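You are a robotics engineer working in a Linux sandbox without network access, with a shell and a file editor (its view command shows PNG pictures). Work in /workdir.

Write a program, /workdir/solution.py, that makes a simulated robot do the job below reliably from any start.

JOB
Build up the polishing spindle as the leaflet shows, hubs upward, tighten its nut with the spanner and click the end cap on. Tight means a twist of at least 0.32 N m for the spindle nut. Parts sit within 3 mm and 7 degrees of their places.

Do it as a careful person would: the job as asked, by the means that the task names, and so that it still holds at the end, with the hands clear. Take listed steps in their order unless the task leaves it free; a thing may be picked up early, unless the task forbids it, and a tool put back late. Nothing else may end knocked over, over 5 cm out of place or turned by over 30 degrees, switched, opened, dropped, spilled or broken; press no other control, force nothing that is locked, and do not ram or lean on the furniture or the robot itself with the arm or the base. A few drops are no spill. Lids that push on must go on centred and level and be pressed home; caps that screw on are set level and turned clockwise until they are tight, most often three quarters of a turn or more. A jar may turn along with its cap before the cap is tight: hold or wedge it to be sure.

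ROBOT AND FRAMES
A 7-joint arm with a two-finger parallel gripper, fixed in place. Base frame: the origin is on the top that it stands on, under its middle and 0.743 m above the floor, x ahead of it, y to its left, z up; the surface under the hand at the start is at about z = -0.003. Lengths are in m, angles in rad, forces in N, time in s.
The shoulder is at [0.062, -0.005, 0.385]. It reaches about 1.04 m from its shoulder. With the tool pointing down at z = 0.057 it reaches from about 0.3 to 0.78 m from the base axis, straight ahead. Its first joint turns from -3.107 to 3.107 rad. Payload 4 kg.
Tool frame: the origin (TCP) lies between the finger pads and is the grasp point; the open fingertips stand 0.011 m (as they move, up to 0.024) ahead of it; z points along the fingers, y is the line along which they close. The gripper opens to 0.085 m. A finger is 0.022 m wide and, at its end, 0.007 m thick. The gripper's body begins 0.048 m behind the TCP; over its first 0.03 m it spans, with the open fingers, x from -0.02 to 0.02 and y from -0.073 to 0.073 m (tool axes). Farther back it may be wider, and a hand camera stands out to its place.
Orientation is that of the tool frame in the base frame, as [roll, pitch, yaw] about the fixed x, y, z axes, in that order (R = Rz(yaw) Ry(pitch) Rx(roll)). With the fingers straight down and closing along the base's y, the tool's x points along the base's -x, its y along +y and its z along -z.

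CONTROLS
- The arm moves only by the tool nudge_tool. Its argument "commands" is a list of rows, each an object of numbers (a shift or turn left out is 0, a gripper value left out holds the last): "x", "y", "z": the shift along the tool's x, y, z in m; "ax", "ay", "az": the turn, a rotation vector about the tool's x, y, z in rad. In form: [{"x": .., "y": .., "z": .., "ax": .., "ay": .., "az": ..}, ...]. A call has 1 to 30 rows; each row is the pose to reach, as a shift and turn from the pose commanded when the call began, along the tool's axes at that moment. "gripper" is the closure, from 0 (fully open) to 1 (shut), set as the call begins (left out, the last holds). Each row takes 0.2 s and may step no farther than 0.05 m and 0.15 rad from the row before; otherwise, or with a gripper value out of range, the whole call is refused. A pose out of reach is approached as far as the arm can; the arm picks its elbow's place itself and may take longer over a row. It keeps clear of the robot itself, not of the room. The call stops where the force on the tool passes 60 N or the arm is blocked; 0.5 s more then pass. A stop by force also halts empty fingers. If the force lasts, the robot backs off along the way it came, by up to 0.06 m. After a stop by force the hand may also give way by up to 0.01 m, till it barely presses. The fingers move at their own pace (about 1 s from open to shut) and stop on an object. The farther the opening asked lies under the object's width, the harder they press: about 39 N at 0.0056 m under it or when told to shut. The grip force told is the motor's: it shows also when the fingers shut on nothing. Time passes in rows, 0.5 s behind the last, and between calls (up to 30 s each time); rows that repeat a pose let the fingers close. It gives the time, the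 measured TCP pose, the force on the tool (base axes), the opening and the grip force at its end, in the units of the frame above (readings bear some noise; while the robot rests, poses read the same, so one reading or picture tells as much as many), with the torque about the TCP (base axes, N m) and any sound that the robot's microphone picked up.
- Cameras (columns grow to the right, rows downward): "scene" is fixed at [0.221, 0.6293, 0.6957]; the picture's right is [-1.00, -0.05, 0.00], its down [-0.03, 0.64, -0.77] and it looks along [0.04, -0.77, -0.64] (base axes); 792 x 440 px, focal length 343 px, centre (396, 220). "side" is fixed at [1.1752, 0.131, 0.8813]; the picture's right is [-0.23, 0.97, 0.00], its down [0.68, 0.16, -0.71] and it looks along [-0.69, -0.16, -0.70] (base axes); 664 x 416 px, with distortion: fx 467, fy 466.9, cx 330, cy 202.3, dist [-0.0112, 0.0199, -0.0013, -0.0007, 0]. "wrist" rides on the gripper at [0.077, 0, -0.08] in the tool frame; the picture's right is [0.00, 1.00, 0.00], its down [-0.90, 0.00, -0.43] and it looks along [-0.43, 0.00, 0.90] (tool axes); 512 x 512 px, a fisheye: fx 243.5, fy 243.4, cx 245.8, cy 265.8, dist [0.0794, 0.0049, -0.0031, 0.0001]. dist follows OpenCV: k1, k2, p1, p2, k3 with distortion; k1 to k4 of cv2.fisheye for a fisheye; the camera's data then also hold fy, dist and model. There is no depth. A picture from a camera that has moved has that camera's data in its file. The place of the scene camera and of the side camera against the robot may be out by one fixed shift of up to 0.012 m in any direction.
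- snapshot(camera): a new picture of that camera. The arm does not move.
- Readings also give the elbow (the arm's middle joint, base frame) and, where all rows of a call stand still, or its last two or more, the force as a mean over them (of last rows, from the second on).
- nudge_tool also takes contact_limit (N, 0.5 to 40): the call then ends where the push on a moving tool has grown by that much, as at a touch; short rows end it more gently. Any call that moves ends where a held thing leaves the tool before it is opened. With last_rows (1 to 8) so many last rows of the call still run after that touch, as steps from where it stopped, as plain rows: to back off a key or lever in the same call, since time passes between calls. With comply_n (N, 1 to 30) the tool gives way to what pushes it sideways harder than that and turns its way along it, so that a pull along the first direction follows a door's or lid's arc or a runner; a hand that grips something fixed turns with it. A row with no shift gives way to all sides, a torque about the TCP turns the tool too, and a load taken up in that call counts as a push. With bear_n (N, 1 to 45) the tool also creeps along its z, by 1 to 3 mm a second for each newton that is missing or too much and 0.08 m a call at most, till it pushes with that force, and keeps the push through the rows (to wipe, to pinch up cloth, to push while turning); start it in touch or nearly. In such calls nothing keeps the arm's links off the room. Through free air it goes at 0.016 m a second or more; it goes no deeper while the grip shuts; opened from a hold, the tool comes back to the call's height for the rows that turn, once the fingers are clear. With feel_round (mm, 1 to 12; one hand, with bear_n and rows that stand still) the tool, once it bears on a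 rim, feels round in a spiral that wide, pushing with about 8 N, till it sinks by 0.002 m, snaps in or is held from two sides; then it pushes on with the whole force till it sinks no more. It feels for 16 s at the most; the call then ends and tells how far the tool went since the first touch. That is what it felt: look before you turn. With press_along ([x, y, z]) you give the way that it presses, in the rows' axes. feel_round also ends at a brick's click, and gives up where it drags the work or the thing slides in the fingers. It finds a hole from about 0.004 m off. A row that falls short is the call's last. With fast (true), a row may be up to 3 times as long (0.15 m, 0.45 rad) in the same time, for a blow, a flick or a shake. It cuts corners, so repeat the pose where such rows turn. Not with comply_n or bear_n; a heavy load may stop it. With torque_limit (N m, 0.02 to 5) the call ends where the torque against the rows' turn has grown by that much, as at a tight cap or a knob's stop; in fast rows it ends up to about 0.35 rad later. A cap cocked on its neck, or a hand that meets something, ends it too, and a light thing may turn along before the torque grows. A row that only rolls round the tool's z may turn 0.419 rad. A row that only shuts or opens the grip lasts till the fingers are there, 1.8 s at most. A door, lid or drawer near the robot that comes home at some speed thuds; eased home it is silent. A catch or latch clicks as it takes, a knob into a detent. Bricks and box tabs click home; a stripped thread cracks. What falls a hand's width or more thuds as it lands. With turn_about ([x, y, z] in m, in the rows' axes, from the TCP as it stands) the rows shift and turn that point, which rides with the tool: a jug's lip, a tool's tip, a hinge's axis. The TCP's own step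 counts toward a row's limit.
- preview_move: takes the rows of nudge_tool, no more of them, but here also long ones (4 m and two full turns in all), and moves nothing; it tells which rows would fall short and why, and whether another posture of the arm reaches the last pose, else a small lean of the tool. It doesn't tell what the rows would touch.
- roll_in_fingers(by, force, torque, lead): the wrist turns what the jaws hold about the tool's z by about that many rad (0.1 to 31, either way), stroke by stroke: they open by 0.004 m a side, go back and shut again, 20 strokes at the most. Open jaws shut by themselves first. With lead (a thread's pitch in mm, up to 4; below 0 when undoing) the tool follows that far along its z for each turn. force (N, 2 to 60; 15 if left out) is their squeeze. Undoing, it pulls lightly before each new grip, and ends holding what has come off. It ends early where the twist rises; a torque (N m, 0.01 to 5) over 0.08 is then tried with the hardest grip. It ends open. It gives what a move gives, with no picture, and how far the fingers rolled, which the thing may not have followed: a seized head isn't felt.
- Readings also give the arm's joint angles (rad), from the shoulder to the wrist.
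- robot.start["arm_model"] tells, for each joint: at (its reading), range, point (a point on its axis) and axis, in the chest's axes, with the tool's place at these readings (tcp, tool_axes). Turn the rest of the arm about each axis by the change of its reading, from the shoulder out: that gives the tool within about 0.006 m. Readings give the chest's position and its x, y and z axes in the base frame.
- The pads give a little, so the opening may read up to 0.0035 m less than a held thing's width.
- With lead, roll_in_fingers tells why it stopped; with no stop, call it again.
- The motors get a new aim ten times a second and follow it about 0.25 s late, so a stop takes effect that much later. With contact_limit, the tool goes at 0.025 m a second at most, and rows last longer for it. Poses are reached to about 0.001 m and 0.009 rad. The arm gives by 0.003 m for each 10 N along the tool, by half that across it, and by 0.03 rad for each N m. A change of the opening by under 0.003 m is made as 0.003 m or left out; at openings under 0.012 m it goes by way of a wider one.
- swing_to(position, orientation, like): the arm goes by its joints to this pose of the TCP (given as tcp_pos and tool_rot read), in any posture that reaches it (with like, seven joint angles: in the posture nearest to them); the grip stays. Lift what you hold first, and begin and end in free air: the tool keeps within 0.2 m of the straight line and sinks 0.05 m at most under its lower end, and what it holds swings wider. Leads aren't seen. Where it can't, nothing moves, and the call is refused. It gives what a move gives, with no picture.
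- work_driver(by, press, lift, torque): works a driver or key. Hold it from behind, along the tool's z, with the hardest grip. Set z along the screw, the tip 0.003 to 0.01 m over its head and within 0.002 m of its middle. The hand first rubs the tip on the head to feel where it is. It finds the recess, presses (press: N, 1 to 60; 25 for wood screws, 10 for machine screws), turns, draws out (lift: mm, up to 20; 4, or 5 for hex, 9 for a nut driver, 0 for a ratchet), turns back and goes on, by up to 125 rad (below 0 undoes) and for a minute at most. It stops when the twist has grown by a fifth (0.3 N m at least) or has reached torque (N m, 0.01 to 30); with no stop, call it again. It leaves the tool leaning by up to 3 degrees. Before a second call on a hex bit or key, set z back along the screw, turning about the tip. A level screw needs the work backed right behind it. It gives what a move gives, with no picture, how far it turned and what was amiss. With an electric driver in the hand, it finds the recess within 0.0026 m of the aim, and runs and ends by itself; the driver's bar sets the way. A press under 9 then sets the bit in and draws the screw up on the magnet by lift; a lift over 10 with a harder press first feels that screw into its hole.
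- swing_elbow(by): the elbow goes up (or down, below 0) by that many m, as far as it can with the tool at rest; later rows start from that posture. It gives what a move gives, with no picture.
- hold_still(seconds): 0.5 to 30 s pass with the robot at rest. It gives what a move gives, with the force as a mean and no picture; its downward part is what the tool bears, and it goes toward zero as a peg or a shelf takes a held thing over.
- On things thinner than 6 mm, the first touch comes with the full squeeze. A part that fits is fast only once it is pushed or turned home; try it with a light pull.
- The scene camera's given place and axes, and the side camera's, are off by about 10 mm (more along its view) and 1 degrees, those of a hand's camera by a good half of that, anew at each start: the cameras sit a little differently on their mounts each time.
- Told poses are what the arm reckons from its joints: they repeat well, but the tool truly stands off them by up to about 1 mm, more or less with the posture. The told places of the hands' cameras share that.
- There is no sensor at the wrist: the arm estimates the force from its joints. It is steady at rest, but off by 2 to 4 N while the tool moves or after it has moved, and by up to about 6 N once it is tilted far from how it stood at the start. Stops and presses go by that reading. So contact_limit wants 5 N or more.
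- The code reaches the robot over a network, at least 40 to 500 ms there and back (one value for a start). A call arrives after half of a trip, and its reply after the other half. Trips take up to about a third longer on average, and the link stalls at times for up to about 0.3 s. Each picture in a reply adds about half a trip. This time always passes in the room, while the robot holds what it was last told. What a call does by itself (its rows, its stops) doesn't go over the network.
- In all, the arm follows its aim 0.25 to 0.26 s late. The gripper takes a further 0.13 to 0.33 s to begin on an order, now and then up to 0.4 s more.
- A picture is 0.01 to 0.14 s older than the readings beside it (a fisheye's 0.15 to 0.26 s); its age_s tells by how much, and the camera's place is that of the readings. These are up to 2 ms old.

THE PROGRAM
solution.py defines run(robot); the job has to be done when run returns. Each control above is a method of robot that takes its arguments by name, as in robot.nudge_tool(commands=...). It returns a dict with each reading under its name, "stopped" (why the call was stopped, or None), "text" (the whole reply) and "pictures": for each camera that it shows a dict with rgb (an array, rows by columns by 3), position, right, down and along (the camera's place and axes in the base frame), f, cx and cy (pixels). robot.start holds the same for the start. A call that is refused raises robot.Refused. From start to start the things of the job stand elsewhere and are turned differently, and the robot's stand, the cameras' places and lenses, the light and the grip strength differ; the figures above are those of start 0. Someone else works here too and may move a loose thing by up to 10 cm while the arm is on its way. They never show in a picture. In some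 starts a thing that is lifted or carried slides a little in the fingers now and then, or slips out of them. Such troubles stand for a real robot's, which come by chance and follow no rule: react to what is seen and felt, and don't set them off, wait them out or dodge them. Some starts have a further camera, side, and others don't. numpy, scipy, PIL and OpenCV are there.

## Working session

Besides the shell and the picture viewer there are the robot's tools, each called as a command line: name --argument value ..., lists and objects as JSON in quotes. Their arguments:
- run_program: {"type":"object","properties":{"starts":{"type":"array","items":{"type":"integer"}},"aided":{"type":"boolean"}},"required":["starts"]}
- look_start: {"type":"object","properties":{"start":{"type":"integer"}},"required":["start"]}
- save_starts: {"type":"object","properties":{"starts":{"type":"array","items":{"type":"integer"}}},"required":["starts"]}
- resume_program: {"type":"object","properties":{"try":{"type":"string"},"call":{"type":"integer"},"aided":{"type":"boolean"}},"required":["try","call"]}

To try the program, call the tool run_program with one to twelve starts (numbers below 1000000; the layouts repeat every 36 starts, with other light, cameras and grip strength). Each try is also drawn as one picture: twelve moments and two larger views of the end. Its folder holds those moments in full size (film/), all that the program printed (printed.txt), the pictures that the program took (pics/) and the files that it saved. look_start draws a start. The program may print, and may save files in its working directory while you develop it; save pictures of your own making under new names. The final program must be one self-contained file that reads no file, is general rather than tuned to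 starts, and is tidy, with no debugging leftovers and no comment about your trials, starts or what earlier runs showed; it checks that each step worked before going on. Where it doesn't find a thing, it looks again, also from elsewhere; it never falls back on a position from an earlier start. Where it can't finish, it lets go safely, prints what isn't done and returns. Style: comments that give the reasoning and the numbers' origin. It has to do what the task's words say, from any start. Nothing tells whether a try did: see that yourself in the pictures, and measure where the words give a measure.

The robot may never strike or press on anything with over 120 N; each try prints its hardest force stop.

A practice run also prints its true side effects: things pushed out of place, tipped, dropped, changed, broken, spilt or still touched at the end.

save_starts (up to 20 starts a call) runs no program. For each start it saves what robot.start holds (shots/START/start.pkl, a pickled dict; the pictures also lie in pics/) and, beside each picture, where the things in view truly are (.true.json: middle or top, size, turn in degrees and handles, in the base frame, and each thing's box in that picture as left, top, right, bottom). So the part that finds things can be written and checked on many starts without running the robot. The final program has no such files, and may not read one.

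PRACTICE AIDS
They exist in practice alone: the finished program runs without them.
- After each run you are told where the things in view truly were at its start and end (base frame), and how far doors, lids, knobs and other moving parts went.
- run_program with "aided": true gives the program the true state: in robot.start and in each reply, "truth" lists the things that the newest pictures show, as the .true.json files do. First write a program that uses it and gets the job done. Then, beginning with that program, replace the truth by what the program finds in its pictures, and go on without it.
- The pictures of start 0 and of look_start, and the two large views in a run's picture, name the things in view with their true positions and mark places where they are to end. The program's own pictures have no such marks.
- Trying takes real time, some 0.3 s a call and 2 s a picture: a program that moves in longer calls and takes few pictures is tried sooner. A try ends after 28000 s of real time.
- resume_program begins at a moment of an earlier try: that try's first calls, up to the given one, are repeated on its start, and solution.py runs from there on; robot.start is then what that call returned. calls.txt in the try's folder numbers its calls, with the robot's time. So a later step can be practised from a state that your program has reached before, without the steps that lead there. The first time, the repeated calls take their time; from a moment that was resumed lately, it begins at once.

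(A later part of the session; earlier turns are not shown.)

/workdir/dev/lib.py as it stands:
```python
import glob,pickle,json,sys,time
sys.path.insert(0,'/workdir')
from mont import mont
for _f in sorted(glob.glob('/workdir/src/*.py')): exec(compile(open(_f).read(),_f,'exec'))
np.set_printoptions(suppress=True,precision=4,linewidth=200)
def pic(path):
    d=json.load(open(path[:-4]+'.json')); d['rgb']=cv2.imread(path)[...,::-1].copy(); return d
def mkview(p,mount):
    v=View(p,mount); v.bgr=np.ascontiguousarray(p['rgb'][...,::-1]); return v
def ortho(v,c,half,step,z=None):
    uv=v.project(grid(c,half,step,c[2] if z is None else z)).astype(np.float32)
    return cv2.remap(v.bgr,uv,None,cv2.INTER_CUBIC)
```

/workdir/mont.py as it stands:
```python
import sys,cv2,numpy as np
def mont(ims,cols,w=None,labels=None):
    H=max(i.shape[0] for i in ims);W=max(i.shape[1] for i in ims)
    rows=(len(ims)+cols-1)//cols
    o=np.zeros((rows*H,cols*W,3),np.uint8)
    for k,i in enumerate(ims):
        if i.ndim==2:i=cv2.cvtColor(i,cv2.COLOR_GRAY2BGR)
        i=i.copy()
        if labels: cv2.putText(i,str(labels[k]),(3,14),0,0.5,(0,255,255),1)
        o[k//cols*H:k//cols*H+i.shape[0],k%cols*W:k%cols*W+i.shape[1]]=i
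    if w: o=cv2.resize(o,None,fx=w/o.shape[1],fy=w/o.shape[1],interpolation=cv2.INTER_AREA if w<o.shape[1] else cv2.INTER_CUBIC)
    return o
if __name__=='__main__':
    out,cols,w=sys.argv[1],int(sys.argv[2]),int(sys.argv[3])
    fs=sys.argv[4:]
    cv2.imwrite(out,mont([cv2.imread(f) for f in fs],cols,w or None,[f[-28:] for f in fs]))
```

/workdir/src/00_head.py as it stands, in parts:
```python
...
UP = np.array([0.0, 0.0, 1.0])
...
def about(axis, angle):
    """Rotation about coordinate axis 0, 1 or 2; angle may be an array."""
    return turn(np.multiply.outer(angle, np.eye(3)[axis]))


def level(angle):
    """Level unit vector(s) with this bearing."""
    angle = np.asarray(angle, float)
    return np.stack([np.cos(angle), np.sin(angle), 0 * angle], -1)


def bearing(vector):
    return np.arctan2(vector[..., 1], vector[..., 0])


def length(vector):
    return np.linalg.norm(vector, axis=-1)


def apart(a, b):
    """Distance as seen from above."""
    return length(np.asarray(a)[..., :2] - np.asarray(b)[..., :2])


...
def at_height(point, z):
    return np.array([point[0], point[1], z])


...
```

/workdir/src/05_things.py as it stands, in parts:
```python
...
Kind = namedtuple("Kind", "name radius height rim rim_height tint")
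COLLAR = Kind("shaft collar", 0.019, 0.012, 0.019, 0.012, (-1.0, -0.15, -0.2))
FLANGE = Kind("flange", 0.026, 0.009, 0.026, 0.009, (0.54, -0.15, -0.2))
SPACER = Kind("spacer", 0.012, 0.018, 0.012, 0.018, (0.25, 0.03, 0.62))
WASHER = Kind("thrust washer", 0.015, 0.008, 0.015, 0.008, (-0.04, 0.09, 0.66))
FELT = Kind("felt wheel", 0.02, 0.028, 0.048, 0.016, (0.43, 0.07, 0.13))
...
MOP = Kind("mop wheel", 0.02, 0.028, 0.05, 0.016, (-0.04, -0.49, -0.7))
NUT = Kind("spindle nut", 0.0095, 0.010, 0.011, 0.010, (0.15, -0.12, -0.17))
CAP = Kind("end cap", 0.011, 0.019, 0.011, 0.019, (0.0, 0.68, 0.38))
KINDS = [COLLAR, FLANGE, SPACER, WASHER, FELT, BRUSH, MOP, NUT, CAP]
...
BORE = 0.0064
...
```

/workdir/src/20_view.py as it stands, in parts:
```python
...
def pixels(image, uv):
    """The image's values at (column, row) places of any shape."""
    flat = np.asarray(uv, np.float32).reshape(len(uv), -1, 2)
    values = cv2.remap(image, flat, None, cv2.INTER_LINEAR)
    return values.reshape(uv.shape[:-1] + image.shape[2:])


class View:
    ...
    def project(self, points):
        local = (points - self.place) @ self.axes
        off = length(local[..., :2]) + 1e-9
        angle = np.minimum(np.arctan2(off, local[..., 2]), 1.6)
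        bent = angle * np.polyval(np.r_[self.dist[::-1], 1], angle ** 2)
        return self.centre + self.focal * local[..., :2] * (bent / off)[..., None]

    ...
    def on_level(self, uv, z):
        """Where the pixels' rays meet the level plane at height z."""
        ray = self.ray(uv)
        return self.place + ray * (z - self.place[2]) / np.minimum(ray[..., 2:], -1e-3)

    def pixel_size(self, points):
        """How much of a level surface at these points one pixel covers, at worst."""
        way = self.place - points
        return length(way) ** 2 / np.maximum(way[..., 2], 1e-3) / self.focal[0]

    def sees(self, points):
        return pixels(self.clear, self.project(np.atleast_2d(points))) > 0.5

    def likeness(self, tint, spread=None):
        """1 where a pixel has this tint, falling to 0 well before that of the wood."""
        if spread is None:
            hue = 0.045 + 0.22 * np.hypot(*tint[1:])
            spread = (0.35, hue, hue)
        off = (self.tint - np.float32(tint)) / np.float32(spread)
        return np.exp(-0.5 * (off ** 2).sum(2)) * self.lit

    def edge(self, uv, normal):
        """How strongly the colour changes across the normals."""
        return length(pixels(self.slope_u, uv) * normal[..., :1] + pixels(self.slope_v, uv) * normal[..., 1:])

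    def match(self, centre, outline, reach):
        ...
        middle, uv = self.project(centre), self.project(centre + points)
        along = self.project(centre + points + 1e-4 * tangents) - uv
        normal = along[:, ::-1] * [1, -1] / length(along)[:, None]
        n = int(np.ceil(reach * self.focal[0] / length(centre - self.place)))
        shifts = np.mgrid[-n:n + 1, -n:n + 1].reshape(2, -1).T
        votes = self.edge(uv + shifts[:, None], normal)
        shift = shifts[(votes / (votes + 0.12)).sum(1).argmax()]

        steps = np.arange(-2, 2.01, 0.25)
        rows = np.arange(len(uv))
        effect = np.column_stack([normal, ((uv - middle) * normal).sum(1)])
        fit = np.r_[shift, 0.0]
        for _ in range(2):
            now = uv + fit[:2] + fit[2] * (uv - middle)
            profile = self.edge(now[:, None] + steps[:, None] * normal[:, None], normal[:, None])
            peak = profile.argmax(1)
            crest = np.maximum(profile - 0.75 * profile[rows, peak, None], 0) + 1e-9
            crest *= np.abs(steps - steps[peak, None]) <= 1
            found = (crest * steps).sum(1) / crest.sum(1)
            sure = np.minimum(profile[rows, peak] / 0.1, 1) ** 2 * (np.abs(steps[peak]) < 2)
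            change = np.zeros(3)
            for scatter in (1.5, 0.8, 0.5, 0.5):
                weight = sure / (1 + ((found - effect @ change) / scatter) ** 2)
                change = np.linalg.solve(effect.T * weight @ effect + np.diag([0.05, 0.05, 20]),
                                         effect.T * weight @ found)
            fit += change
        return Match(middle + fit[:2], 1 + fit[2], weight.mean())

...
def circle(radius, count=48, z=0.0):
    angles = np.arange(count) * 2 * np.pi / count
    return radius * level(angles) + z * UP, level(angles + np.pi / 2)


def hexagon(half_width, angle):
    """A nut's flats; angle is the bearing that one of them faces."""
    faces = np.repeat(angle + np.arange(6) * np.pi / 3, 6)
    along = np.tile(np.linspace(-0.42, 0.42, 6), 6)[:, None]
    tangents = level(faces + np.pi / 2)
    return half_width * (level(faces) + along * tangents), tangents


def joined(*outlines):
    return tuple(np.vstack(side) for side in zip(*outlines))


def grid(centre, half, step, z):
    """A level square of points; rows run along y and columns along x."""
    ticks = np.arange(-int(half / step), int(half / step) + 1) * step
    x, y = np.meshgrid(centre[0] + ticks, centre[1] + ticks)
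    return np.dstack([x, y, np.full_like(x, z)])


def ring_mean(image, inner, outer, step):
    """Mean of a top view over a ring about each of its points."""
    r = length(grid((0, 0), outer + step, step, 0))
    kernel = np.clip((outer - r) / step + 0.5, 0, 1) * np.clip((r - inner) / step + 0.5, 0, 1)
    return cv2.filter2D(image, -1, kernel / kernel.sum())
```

View /workdir/tmp/a.png

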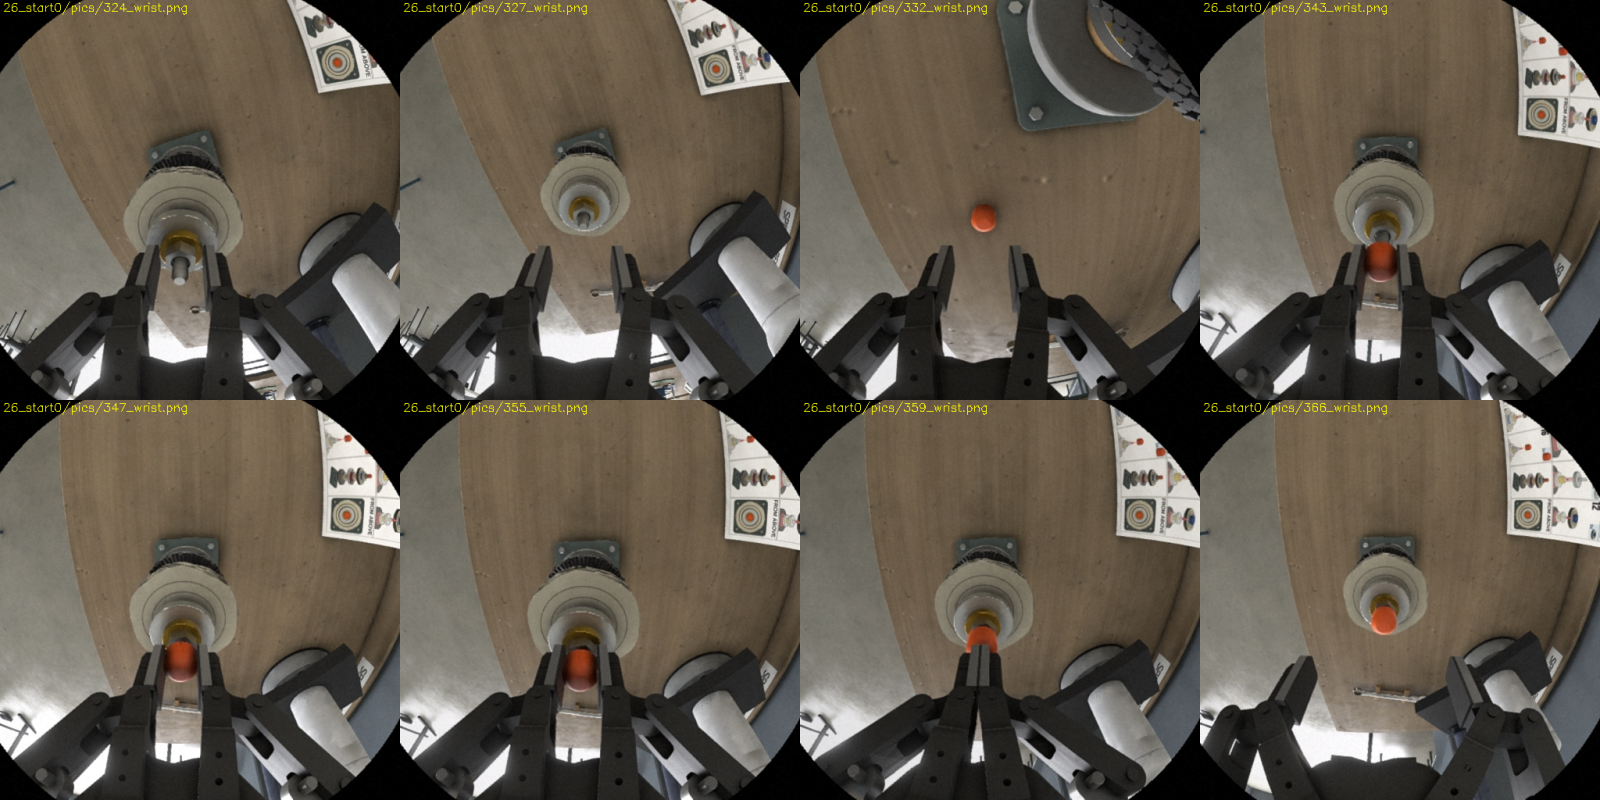

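```bash
cd /workdir && python mont.py tmp/a.png 9 2000 $(for i in $(seq 0 35); do echo shots/$i/pics/000_wrist.png; done); python mont.py tmp/b.png 4 1800 $(for i in 1 2 3 4 5 7 9 14 15 18 32 33; do echo shots/$i/pics/000_scene.png; done)
```

```text
(no output)
```

View /workdir/tmp/a.png

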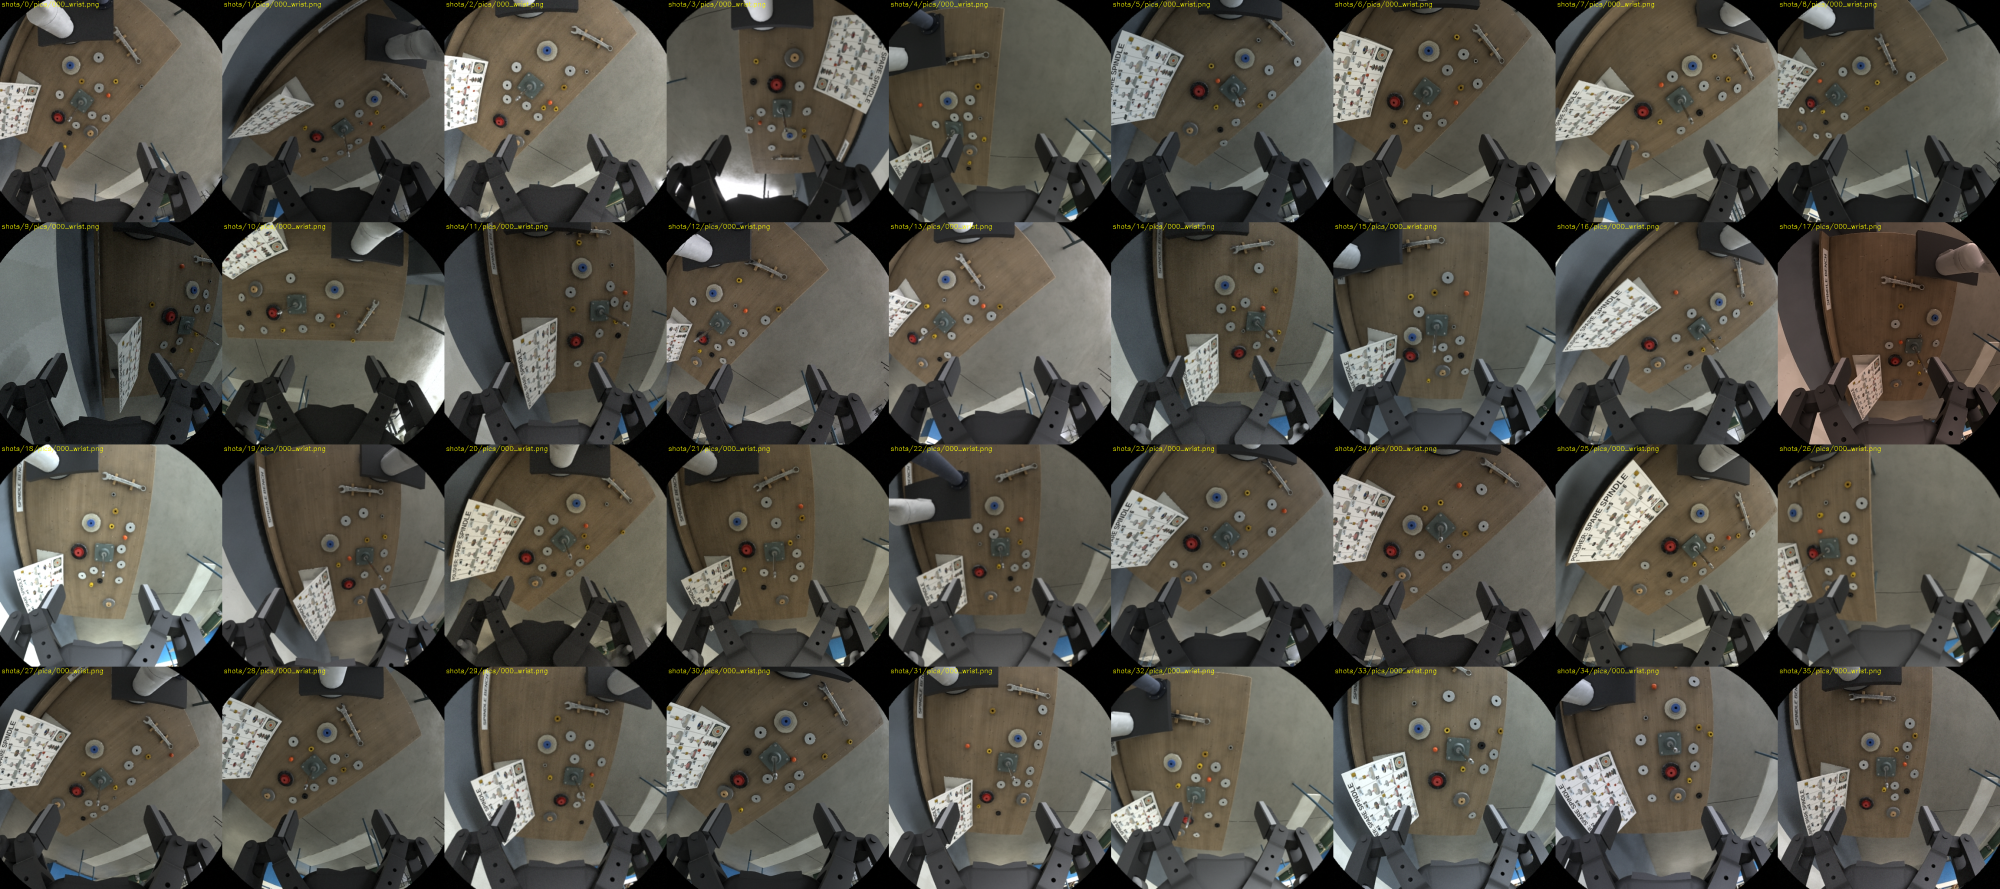

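View /workdir/tmp/b.png

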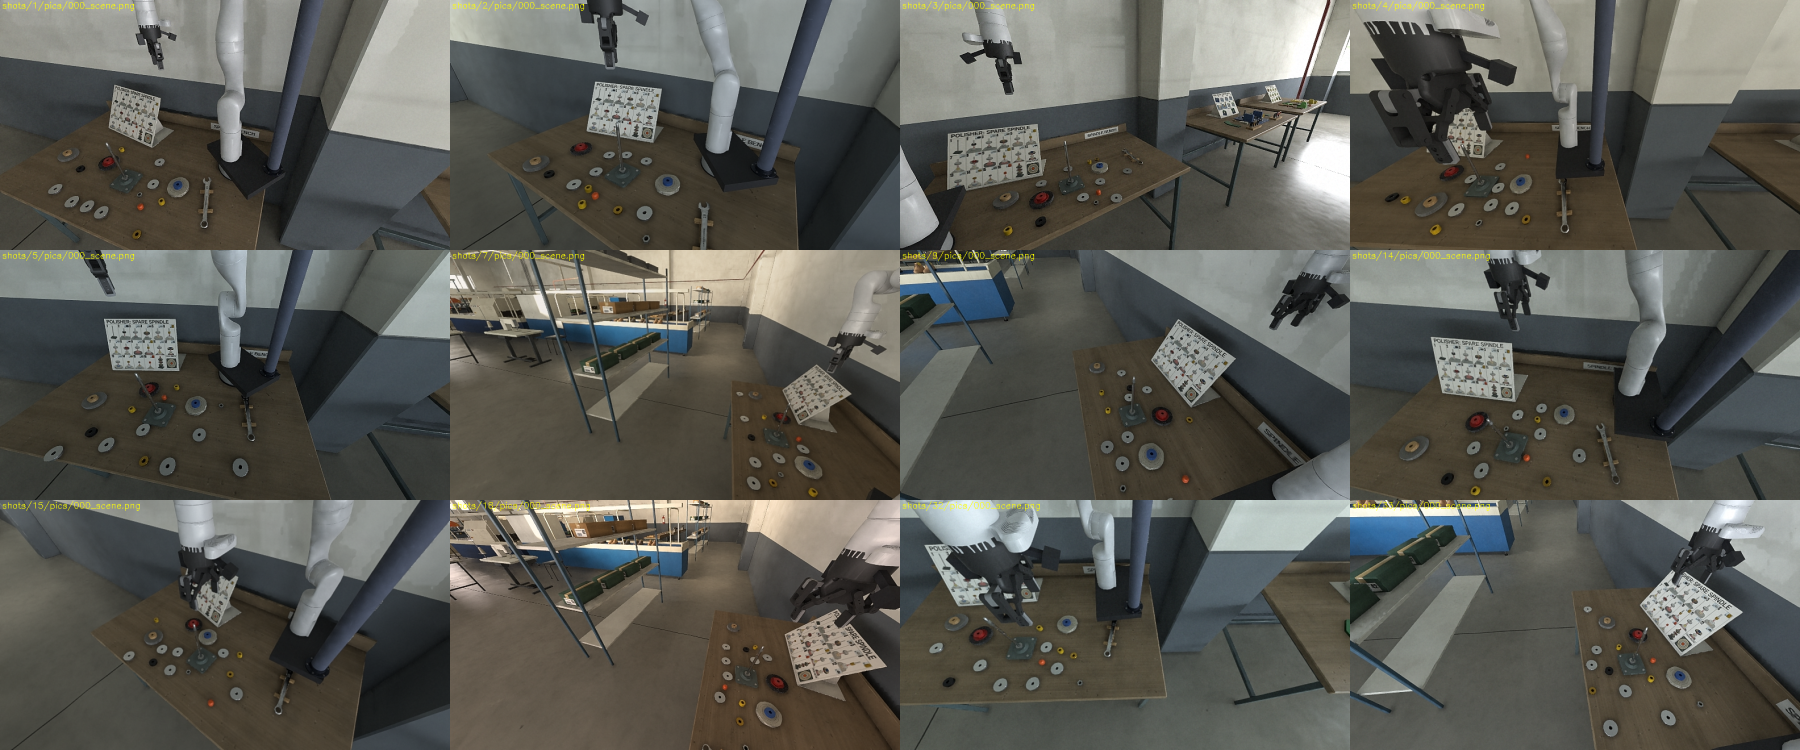

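```bash
cd /workdir && cat > src/25_find.py <<'EOF'
# ---------------------------------------------------------------- finding things in pictures

Sighting = namedtuple("Sighting", "kind place angle pixel score grain")


def outline_of(kind, angle=0.0):
    """The edges of a part's top face, about its middle."""
    if kind is NUT:
        return joined(hexagon(kind.radius, angle), circle(0.006, 18))
    if kind is CAP:
        return circle(kind.radius - 0.0003, z=-0.005)     # it is domed, so the shoulder shows
    return joined(circle(kind.radius), circle(BORE, 24))


def peaks(score, least, spacing, most):
    """Rows and columns of the highest local maxima."""
    top = (score >= cv2.dilate(score, np.ones((spacing | 1, spacing | 1)))) & (score > least)
    return np.argwhere(top)[np.argsort(-score[top])[:most]]


def measure(view, kind, top, reach):
    """The best match of a part near top (the middle of its top face), and its angle."""
    angles = np.radians(np.arange(0, 60, 6 if view.pixel_size(top) < 0.001 else 20)) if kind is NUT else [0.0]
    return max(((view.match(top, outline_of(kind, angle), reach), angle) for angle in angles),
               key=lambda found: found[0].share)


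def find_parts(view, z):
    """Sightings of loose parts on a bench at height z: the right colour, wood round it, and
    the right outline."""
    height = view.place[2] - z
    step = max(height / 220, 0.0008)
    uv = view.project(grid(view.place, 1.3 * height + 0.03, step, z + 0.014))
    wood, clear = pixels(view.wood, uv), pixels(view.clear, uv)
    found = []
    for kind in KINDS:
        like = pixels(view.likeness(kind.tint), uv)
        face = ring_mean(like, 0.0 if kind is CAP else BORE + 0.0005, kind.radius, step)
        beyond = ring_mean(like, kind.radius + 0.005, kind.radius + 0.010, step)
        around = ring_mean(wood, kind.rim + 0.005, kind.rim + 0.012, step)
        score = (face - beyond) * np.minimum(around / 0.6, 1) * (clear > 0.5)
        for row, column in peaks(score, 0.2, int(2 * kind.rim / step), 10):
            top = view.on_level(uv[row, column], z + kind.height)
            match, angle = measure(view, kind, top, 0.008)
            fit = match.share * np.exp(-0.5 * ((match.size - 1) / 0.12) ** 2)
            place = at_height(view.on_level(match.pixel, top[2]), z)
            found.append((Sighting(kind, place, angle, match.pixel, fit, view.pixel_size(top)), score[row, column], match))
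    return found


EOF
cd dev && cat > t6.py <<'EOF'
from lib import *
import collections
KN={k.name:k for k in KINDS}
def truth(s):
    T=[]
    for f in glob.glob(f'../shots/{s}/pics/*.true.json'):
        for t in json.load(open(f))['things']:
            if all(u['name']!=t['name'] or apart(u['centre'],t['centre'])>.003 for u in T): T.append(t)
    return T
STARTS=list(range(36))+[36,39,45,50,72,75,81,999999]
if __name__=='__main__':
  st=collections.defaultdict(list); t0=time.time(); miss=collections.Counter()
  for s in STARTS:
    T=[t for t in truth(s) if t['name'] in KN]; z=T[0]['foot_top_z'][0]
    v=mkview(pic(f'../shots/{s}/pics/000_wrist.png'),np.zeros(6))
    F=find_parts(v,z)
    for d,sc,m in F:
        t=min(T,key=lambda t:apart(t['centre'],d.place)); lab=t['name'] if apart(t['centre'],d.place)<.025 else 'none'
        if d.grain<.0035: st[d.kind.name,lab].append((sc,m.share,m.size,d.score))
    for t in T:
        c=np.array(t['centre'])
        if v.sees(c)[0] and v.pixel_size(c)<.0035 and not any(d.kind.name==t['name'] and apart(c,d.place)<.025 for d,_,_ in F): miss[t['name']]+=1; print('miss',s,t['name'],v.project(c).round())
  print(time.time()-t0,miss)
  for k in sorted(st): a=np.array(st[k]); print(k,len(a),*[np.percentile(a[:,i],[0,10,50,90,100]).round(2) for i in (0,2,3)])
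EOF
python t6.py
```

```text
25.12327289581299 Counter()
('brush wheel', 'brush wheel') 28 [0.67 0.71 0.76 0.8  0.81] [1.   1.02 1.05 1.07 1.09] [0.43 0.47 0.55 0.67 0.69]
('end cap', 'end cap') 40 [0.31 0.34 0.53 0.61 0.69] [0.8  0.85 0.97 1.06 1.16] [0.18 0.28 0.54 0.87 0.94]
('felt wheel', 'felt wheel') 7 [0.39 0.45 0.77 0.83 0.84] [0.98 0.98 1.   1.04 1.04] [0.56 0.56 0.64 0.73 0.8 ]
('flange', 'flange') 186 [0.48 0.84 0.89 0.92 0.95] [0.92 0.98 1.   1.02 1.04] [0.44 0.7  0.75 0.81 0.88]
('flange', 'none') 115 [0.2  0.22 0.26 0.39 0.48] [0.85 0.9  0.97 1.03 1.14] [0.12 0.16 0.25 0.33 0.39]
('mop wheel', 'mop wheel') 39 [0.74 0.79 0.83 0.87 0.9 ] [0.95 0.96 1.01 1.04 1.08] [0.43 0.51 0.68 0.77 0.79]
('shaft collar', 'none') 20 [0.2  0.21 0.22 0.27 0.3 ] [0.84 0.88 1.   1.1  1.25] [0.02 0.1  0.17 0.26 0.34]
('shaft collar', 'shaft collar') 14 [0.36 0.43 0.61 0.72 0.73] [0.94 0.96 1.02 1.05 1.07] [0.4  0.47 0.54 0.66 0.69]
('spacer', 'spacer') 63 [0.21 0.27 0.47 0.76 0.8 ] [0.43 0.65 0.93 1.02 1.09] [0.   0.   0.3  0.49 0.61]
('spacer', 'thrust washer') 38 [0.33 0.39 0.48 0.6  0.66] [0.48 0.65 0.93 1.06 1.09] [0.   0.   0.32 0.37 0.4 ]
('spindle nut', 'felt wheel') 3 [0.23 0.25 0.33 0.36 0.36] [0.73 0.73 0.74 0.83 0.85] [0.02 0.02 0.02 0.1  0.12]
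('spindle nut', 'flange') 14 [0.21 0.22 0.23 0.4  0.48] [0.55 0.6  1.07 1.18 1.26] [0.   0.   0.13 0.32 0.35]
('spindle nut', 'none') 274 [0.2  0.26 0.33 0.44 0.57] [0.49 0.53 0.8  1.1  1.24] [0.   0.   0.09 0.37 0.6 ]
('spindle nut', 'spindle nut') 39 [0.61 0.7  0.77 0.81 0.84] [0.45 0.46 0.49 0.78 0.88] [0.   0.   0.   0.08 0.27]
('thrust washer', 'spacer') 59 [0.3  0.4  0.48 0.53 0.58] [0.79 0.84 0.86 0.9  0.93] [0.07 0.23 0.33 0.49 0.57]
('thrust washer', 'thrust washer') 38 [0.58 0.64 0.69 0.74 0.75] [0.86 0.93 0.97 1.   1.01] [0.27 0.42 0.65 0.74 0.81]
```

```bash
cd /workdir && python - <<'EOF'
s=open('src/20_view.py').read()
s=s.replace("""        steps = np.arange(-2, 2.01, 0.25)
""","""        # On a small outline the search stays short, or it would jump to the next edge.
        span = np.clip(0.17 * length(uv - middle).max(), 1, 2)
        steps = np.linspace(-span, span, 17)
""").replace("(np.abs(steps[peak]) < 2)","(np.abs(steps[peak]) < span)")
open('src/20_view.py','w').write(s)
EOF
cd dev; python t6.py; cat > t7.py <<'EOF'
from t6 import *
M=np.array([0.0065,-0.0079,0.0019,0.0002,0.0095,0.0025])
T=[t for t in truth(0) if t['name'] in KN]; st=collections.defaultdict(list); ims=[];labs=[]
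for f in sorted(glob.glob('../runs/013_start0/pics/*wrist.png'))+sorted(glob.glob('../runs/004_start0/pics/*wrist.png')):
    v=mkview(pic(f),M)
    for d,sc,m in find_parts(v,-.0045):
        t=min(T,key=lambda t:apart(t['centre'],d.place)); lab=t['name'] if apart(t['centre'],d.place)<.012 else 'none'
        if d.grain<.0016: st[d.kind.name,lab].append((sc,m.share,m.size,d.score,apart(t['centre'],d.place)*1e3))
        if d.grain<.0016 and ((lab==d.kind.name and (d.score<.4 or sc<.4)) or (lab!=d.kind.name and d.score>.3 and sc>.3)):
            ims.append(ortho(v,d.place+UP*d.kind.height,.035,.0004)); labs.append('%s %s %.2f %.2f'%(d.kind.name[-4:],lab[-4:],sc,d.score))
for k in sorted(st): a=np.array(st[k]); print(k,len(a),*[np.percentile(a[:,i],[0,10,50,90,100]).round(2) for i in (0,2,3,4)])
cv2.imwrite('../tmp/a.png',mont(ims,9,None,labs))
EOF
python t7.py
```

```text
25.412111282348633 Counter()
('brush wheel', 'brush wheel') 28 [0.67 0.71 0.76 0.8  0.81] [1.   1.02 1.04 1.06 1.07] [0.5  0.51 0.58 0.69 0.71]
('end cap', 'end cap') 40 [0.31 0.34 0.53 0.61 0.69] [0.84 0.92 0.99 1.04 1.06] [0.36 0.51 0.66 0.89 0.95]
('felt wheel', 'felt wheel') 7 [0.39 0.45 0.77 0.83 0.84] [0.98 0.98 0.99 1.04 1.04] [0.56 0.56 0.65 0.76 0.8 ]
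('flange', 'flange') 186 [0.48 0.84 0.89 0.92 0.95] [0.92 0.98 1.   1.02 1.04] [0.44 0.7  0.75 0.81 0.88]
('flange', 'none') 115 [0.2  0.22 0.26 0.39 0.48] [0.85 0.9  0.97 1.04 1.13] [0.12 0.16 0.25 0.33 0.4 ]
('mop wheel', 'mop wheel') 39 [0.74 0.79 0.83 0.87 0.9 ] [0.95 0.96 0.99 1.04 1.07] [0.46 0.56 0.68 0.77 0.79]
('shaft collar', 'none') 20 [0.2  0.21 0.22 0.27 0.3 ] [0.89 0.91 1.01 1.07 1.08] [0.11 0.13 0.17 0.26 0.37]
('shaft collar', 'shaft collar') 14 [0.36 0.43 0.61 0.72 0.73] [0.94 0.94 0.99 1.04 1.08] [0.4  0.49 0.58 0.65 0.7 ]
('spacer', 'spacer') 63 [0.21 0.27 0.47 0.76 0.8 ] [0.86 0.99 1.05 1.09 1.12] [0.21 0.37 0.54 0.73 0.8 ]
('spacer', 'thrust washer') 38 [0.33 0.39 0.48 0.6  0.66] [0.99 1.04 1.07 1.1  1.13] [0.29 0.31 0.36 0.41 0.45]
('spindle nut', 'felt wheel') 3 [0.23 0.25 0.33 0.36 0.36] [0.91 0.93 1.04 1.06 1.06] [0.15 0.15 0.18 0.2  0.21]
('spindle nut', 'flange') 13 [0.21 0.22 0.23 0.4  0.48] [0.68 0.76 1.02 1.08 1.09] [0.01 0.06 0.24 0.34 0.43]
('spindle nut', 'none') 275 [0.2  0.26 0.33 0.44 0.57] [0.7  0.79 0.95 1.06 1.16] [0.02 0.09 0.29 0.41 0.54]
('spindle nut', 'spindle nut') 39 [0.61 0.7  0.77 0.81 0.84] [0.84 0.94 1.07 1.13 1.18] [0.21 0.32 0.44 0.5  0.64]
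('thrust washer', 'spacer') 59 [0.3  0.4  0.48 0.53 0.58] [0.83 0.84 0.88 0.92 0.96] [0.33 0.36 0.47 0.55 0.63]
('thrust washer', 'thrust washer') 38 [0.58 0.64 0.69 0.74 0.75] [0.93 0.95 0.98 1.   1.02] [0.61 0.64 0.7  0.8  0.85]
('brush wheel', 'brush wheel') 1 [0.61 0.61 0.61 0.61 0.61] [1.01 1.01 1.01 1.01 1.01] [0.7 0.7 0.7 0.7 0.7] [1.34 1.34 1.34 1.34 1.34]
('brush wheel', 'none') 1 [0.24 0.24 0.24 0.24 0.24] [0.97 0.97 0.97 0.97 0.97] [0.2 0.2 0.2 0.2 0.2] [37.92 37.92 37.92 37.92 37.92]
('end cap', 'end cap') 4 [0.37 0.43 0.61 0.68 0.71] [0.94 0.95 1.   1.03 1.03] [0.43 0.44 0.52 0.6  0.61] [0.43 0.44 1.72 7.58 9.56]
('end cap', 'none') 1 [0.4 0.4 0.4 0.4 0.4] [1. 1. 1. 1. 1.] [0.21 0.21 0.21 0.21 0.21] [17.74 17.74 17.74 17.74 17.74]
('felt wheel', 'felt wheel') 2 [0.59 0.62 0.75 0.88 0.91] [0.99 0.99 1.   1.   1.  ] [0.79 0.8  0.83 0.87 0.87] [1.06 1.11 1.32 1.53 1.58]
('felt wheel', 'none') 1 [0.25 0.25 0.25 0.25 0.25] [1. 1. 1. 1. 1.] [0.14 0.14 0.14 0.14 0.14] [172.95 172.95 172.95 172.95 172.95]
('flange', 'flange') 16 [0.32 0.54 0.83 0.92 0.93] [0.99 1.   1.   1.01 1.03] [0.66 0.72 0.76 0.81 0.82] [0.42 0.72 1.57 1.9  2.36]
('flange', 'none') 10 [0.2  0.21 0.23 0.3  0.31] [0.98 0.98 0.99 1.   1.01] [0.05 0.11 0.16 0.25 0.26] [ 19.55  22.75  95.69 166.09 168.86]
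('mop wheel', 'mop wheel') 3 [0.86 0.87 0.9  0.91 0.92] [0.97 0.97 0.98 0.99 0.99] [0.65 0.66 0.7  0.78 0.8 ] [0.6  0.63 0.74 1.14 1.24]
('shaft collar', 'none') 4 [0.2  0.2  0.22 0.23 0.23] [0.96 0.97 0.97 0.99 0.99] [0.15 0.16 0.19 0.23 0.24] [38.67 40.51 46.33 64.7  71.93]
('shaft collar', 'shaft collar') 1 [0.58 0.58 0.58 0.58 0.58] [0.98 0.98 0.98 0.98 0.98] [0.56 0.56 0.56 0.56 0.56] [1.51 1.51 1.51 1.51 1.51]
('spacer', 'none') 1 [0.35 0.35 0.35 0.35 0.35] [1. 1. 1. 1. 1.] [0.24 0.24 0.24 0.24 0.24] [22.16 22.16 22.16 22.16 22.16]
('spacer', 'spacer') 4 [0.21 0.21 0.24 0.32 0.34] [0.99 0.99 1.   1.   1.01] [0.8  0.81 0.85 0.91 0.93] [0.42 0.62 1.36 1.85 1.94]
('spacer', 'thrust washer') 4 [0.29 0.32 0.43 0.53 0.56] [1.06 1.06 1.07 1.09 1.09] [0.17 0.2  0.27 0.29 0.29] [ 2.23  2.45  5.84 10.88 11.8 ]
('spindle nut', 'flange') 1 [0.23 0.23 0.23 0.23 0.23] [0.88 0.88 0.88 0.88 0.88] [0.11 0.11 0.11 0.11 0.11] [0.67 0.67 0.67 0.67 0.67]
('spindle nut', 'none') 50 [0.2  0.22 0.28 0.37 0.52] [0.91 0.93 1.01 1.07 1.13] [0.11 0.16 0.24 0.32 0.4 ] [ 14.57  19.56  50.92 153.15 171.85]
('spindle nut', 'spindle nut') 2 [0.51 0.51 0.51 0.51 0.51] [1.   1.   1.01 1.01 1.01] [0.78 0.8  0.87 0.94 0.96] [0.46 0.56 0.99 1.41 1.52]
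('thrust washer', 'spacer') 2 [0.25 0.26 0.27 0.29 0.3 ] [0.95 0.95 0.95 0.95 0.95] [0.28 0.28 0.29 0.3  0.3 ] [2.59 2.71 3.15 3.59 3.7 ]
('thrust washer', 'thrust washer') 6 [0.38 0.44 0.56 0.69 0.7 ] [0.98 0.98 0.99 1.   1.  ] [0.49 0.58 0.74 0.81 0.82] [0.34 0.39 0.79 1.18 1.25]
```

View /workdir/tmp/a.png

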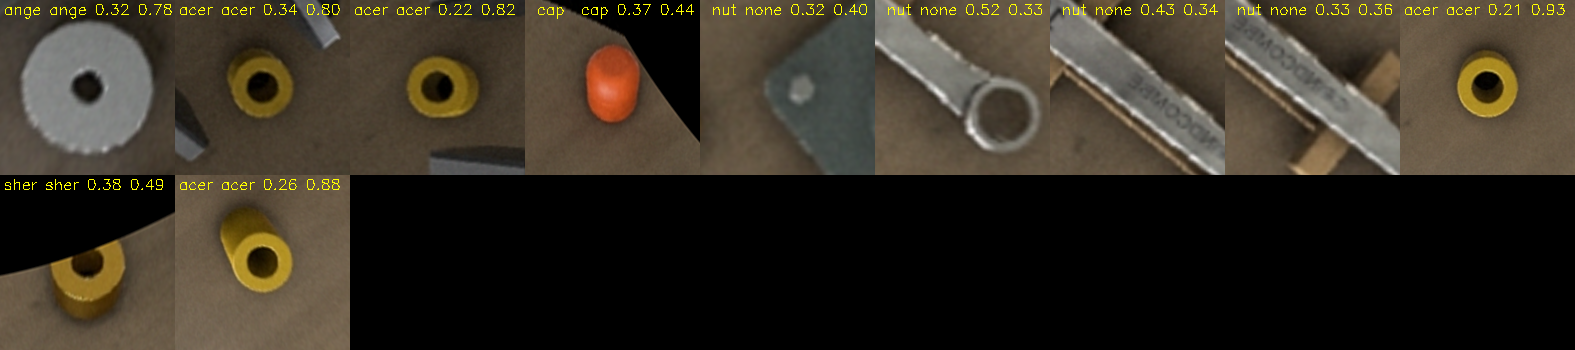

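```bash
cd /workdir/dev; cat > t8.py <<'EOF'
from t6 import *
M=np.array([0.0065,-0.0079,0.0019,0.0002,0.0095,0.0025])
T=[t for t in truth(0) if t['name'] in KN]; st=collections.defaultdict(list); ims=[]
def side(v,c,z0,z1,half,step):
    u=level(bearing(c-v.place)+np.pi/2)
    S,Z=np.meshgrid(np.arange(-half,half,step),np.arange(z1,z0,-step))
    return cv2.remap(v.bgr,v.project(at_height(c,0)+S[...,None]*u+Z[...,None]*UP).astype(np.float32),None,cv2.INTER_CUBIC)
for f in sorted(glob.glob('../runs/013_start0/pics/*wrist.png'))+sorted(glob.glob('../runs/004_start0/pics/*wrist.png'))+sorted(glob.glob('../runs/026_start0/pics/332_wrist.png')):
    v=mkview(pic(f),M)
    for d,sc,m in find_parts(v,-.0045):
        t=min(T,key=lambda t:apart(t['centre'],d.place)); lab=t['name'] if apart(t['centre'],d.place)<.012 else 'none'
        if lab==d.kind.name and d.grain<.002:
            k=d.kind; st[lab].append(np.r_[d.grain*1e3,np.median(pixels(v.tint,v.project(d.place+UP*k.height+circle((k.radius+BORE)/2 if k is not CAP else .004)[0])),0)])
            if k is CAP:
                c=np.array([.3997,.1971,-.0045]); im=ortho(v,c,.035,.00015)
                for z,r in ((0,.011),(.014,.011),(.019,.006)):
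                    q=v.on_level(v.project(c+circle(r,40,z)[0]),c[2]); 
                    for x in (q-c)[:,:2]/.00015+233: cv2.circle(im,tuple(x.astype(int)),1,(0,255,0))
                ims.append(im)
for k in st: print(k,*[a.round(2) for a in sorted(st[k],key=lambda a:a[0])[:5]])
cv2.imwrite('../tmp/a.png',mont(ims,4,1600))
EOF
python t8.py
```

```text
shaft collar [ 0.77 -0.81 -0.18 -0.26]
flange [ 0.62  0.58 -0.15 -0.2 ] [ 0.67  0.7  -0.14 -0.19] [ 0.71  0.59 -0.14 -0.18] [ 0.78  0.7  -0.15 -0.21] [ 0.78  0.56 -0.15 -0.19]
end cap [ 0.52 -0.02  0.67  0.42] [ 0.69 -0.05  0.69  0.45] [ 0.77 -0.02  0.65  0.29] [0.91 0.26 0.64 0.4 ] [1.51 0.02 0.67 0.31]
felt wheel [0.77 0.42 0.07 0.13] [1.21 0.33 0.07 0.13]
spacer [0.5  0.18 0.04 1.08] [0.76 0.14 0.07 1.02] [0.76 0.17 0.07 1.14] [0.78 0.12 0.05 1.05] [1.72 0.22 0.04 0.71]
thrust washer [ 0.79 -0.01  0.12  0.9 ] [0.92 0.12 0.11 0.86] [ 1.19 -0.28  0.11  0.91] [1.26 0.06 0.1  0.8 ] [1.34 0.03 0.1  0.79]
brush wheel [ 0.78 -0.03  0.79 -0.14]
mop wheel [ 0.77  0.11 -0.49 -0.7 ] [ 1.15  0.12 -0.5  -0.71] [ 1.58  0.02 -0.52 -0.73] [ 1.83 -0.   -0.52 -0.72]
spindle nut [ 0.7   0.44 -0.13 -0.16] [ 0.82  0.51 -0.14 -0.17]
```

View /workdir/tmp/a.png

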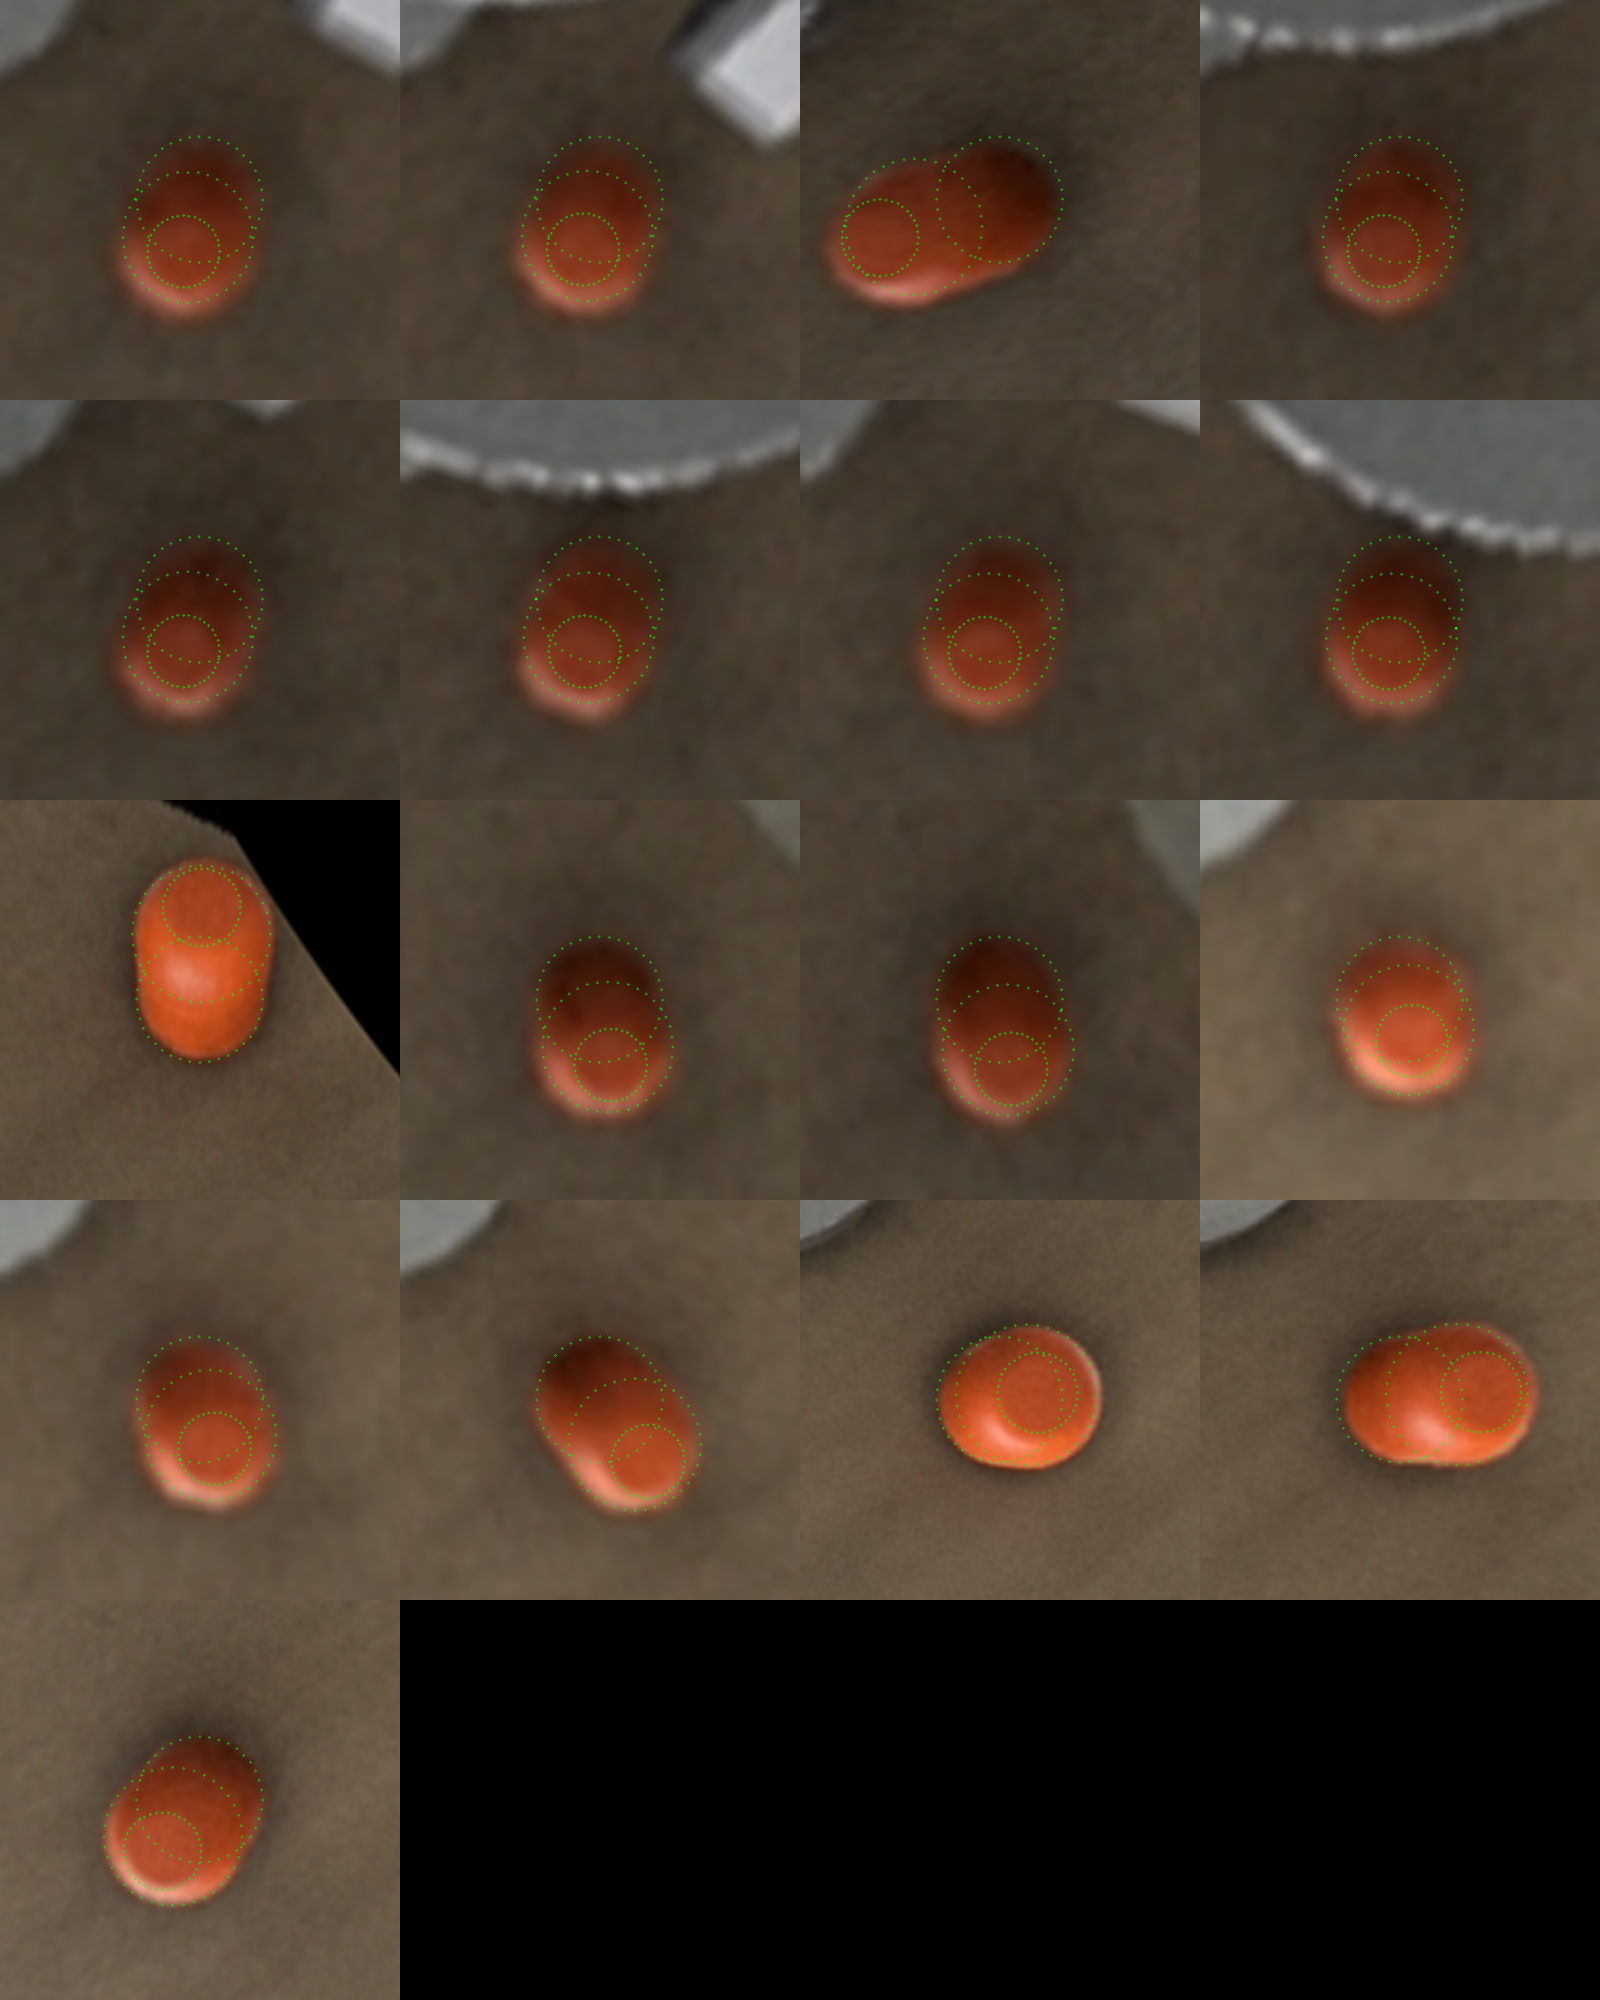

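```bash
cd /workdir && python - <<'EOF'
s=open('src/20_view.py').read()
s=s.replace("""            hue = 0.045 + 0.22 * np.hypot(*tint[1:])
            spread = (0.35, hue, hue)
""","""            spread = np.r_[0.35, 0.045 + 0.15 * (np.hypot(*tint[1:]) + np.abs(tint[1:]))]
""")
open('src/20_view.py','w').write(s)
s=open('src/05_things.py').read()
s=s.replace("(-1.0, -0.15, -0.2)","(-0.9, -0.16, -0.23)").replace("(0.25, 0.03, 0.62)","(0.2, 0.05, 0.85)").replace("(-0.04, 0.09, 0.66)","(0.0, 0.1, 0.78)").replace("(0.15, -0.12, -0.17)","(0.3, -0.13, -0.17)").replace("(0.54, -0.15, -0.2)","(0.58, -0.15, -0.2)")
open('src/05_things.py','w').write(s)
EOF
cd dev; cat > t9.py <<'EOF'
from t6 import *
ims=[]
for s in (1,2,9,10,17,18,25,26):
    v=mkview(pic(f'../shots/{s}/pics/000_wrist.png'),np.zeros(6))
    b=cv2.morphologyEx(v.tint[...,0],cv2.MORPH_CLOSE,np.ones((7,7)))
    ims+=[v.bgr[:400],np.dstack([v.likeness((-.05,-.27,-.22),(.3,.06,.08))*255,v.wood*120,np.clip(b,0,1)*255]).astype(np.uint8)[:400]]
cv2.imwrite('../tmp/a.png',mont(ims,4,1600))
v=mkview(pic(f'../shots/0/pics/000_wrist.png'),np.array([0.0065,-0.0079,0.0019,0.0002,0.0095,0.0025]))
print(np.percentile(pixels(v.tint,v.project(np.array([.434,.042,.006])+circle(.044)[0])),[10,50,90],0))
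for x in (-.045,.045):
  for y in (-.02,.02): print(pixels(v.tint,v.project(np.array([[.129,.289,.008]])+about(2,np.radians(39))@[x,y,0])))
EOF
python t9.py
```

```text
[[-0.1204 -0.2489 -0.1898]
 [-0.0658 -0.2329 -0.1764]
 [-0.0291 -0.2109 -0.165 ]]
[[0.0631 0.07   0.1266]]
[[0.1978 0.0488 0.1148]]
[[0.0878 0.0492 0.1099]]
[[0.2324 0.0566 0.1163]]
```

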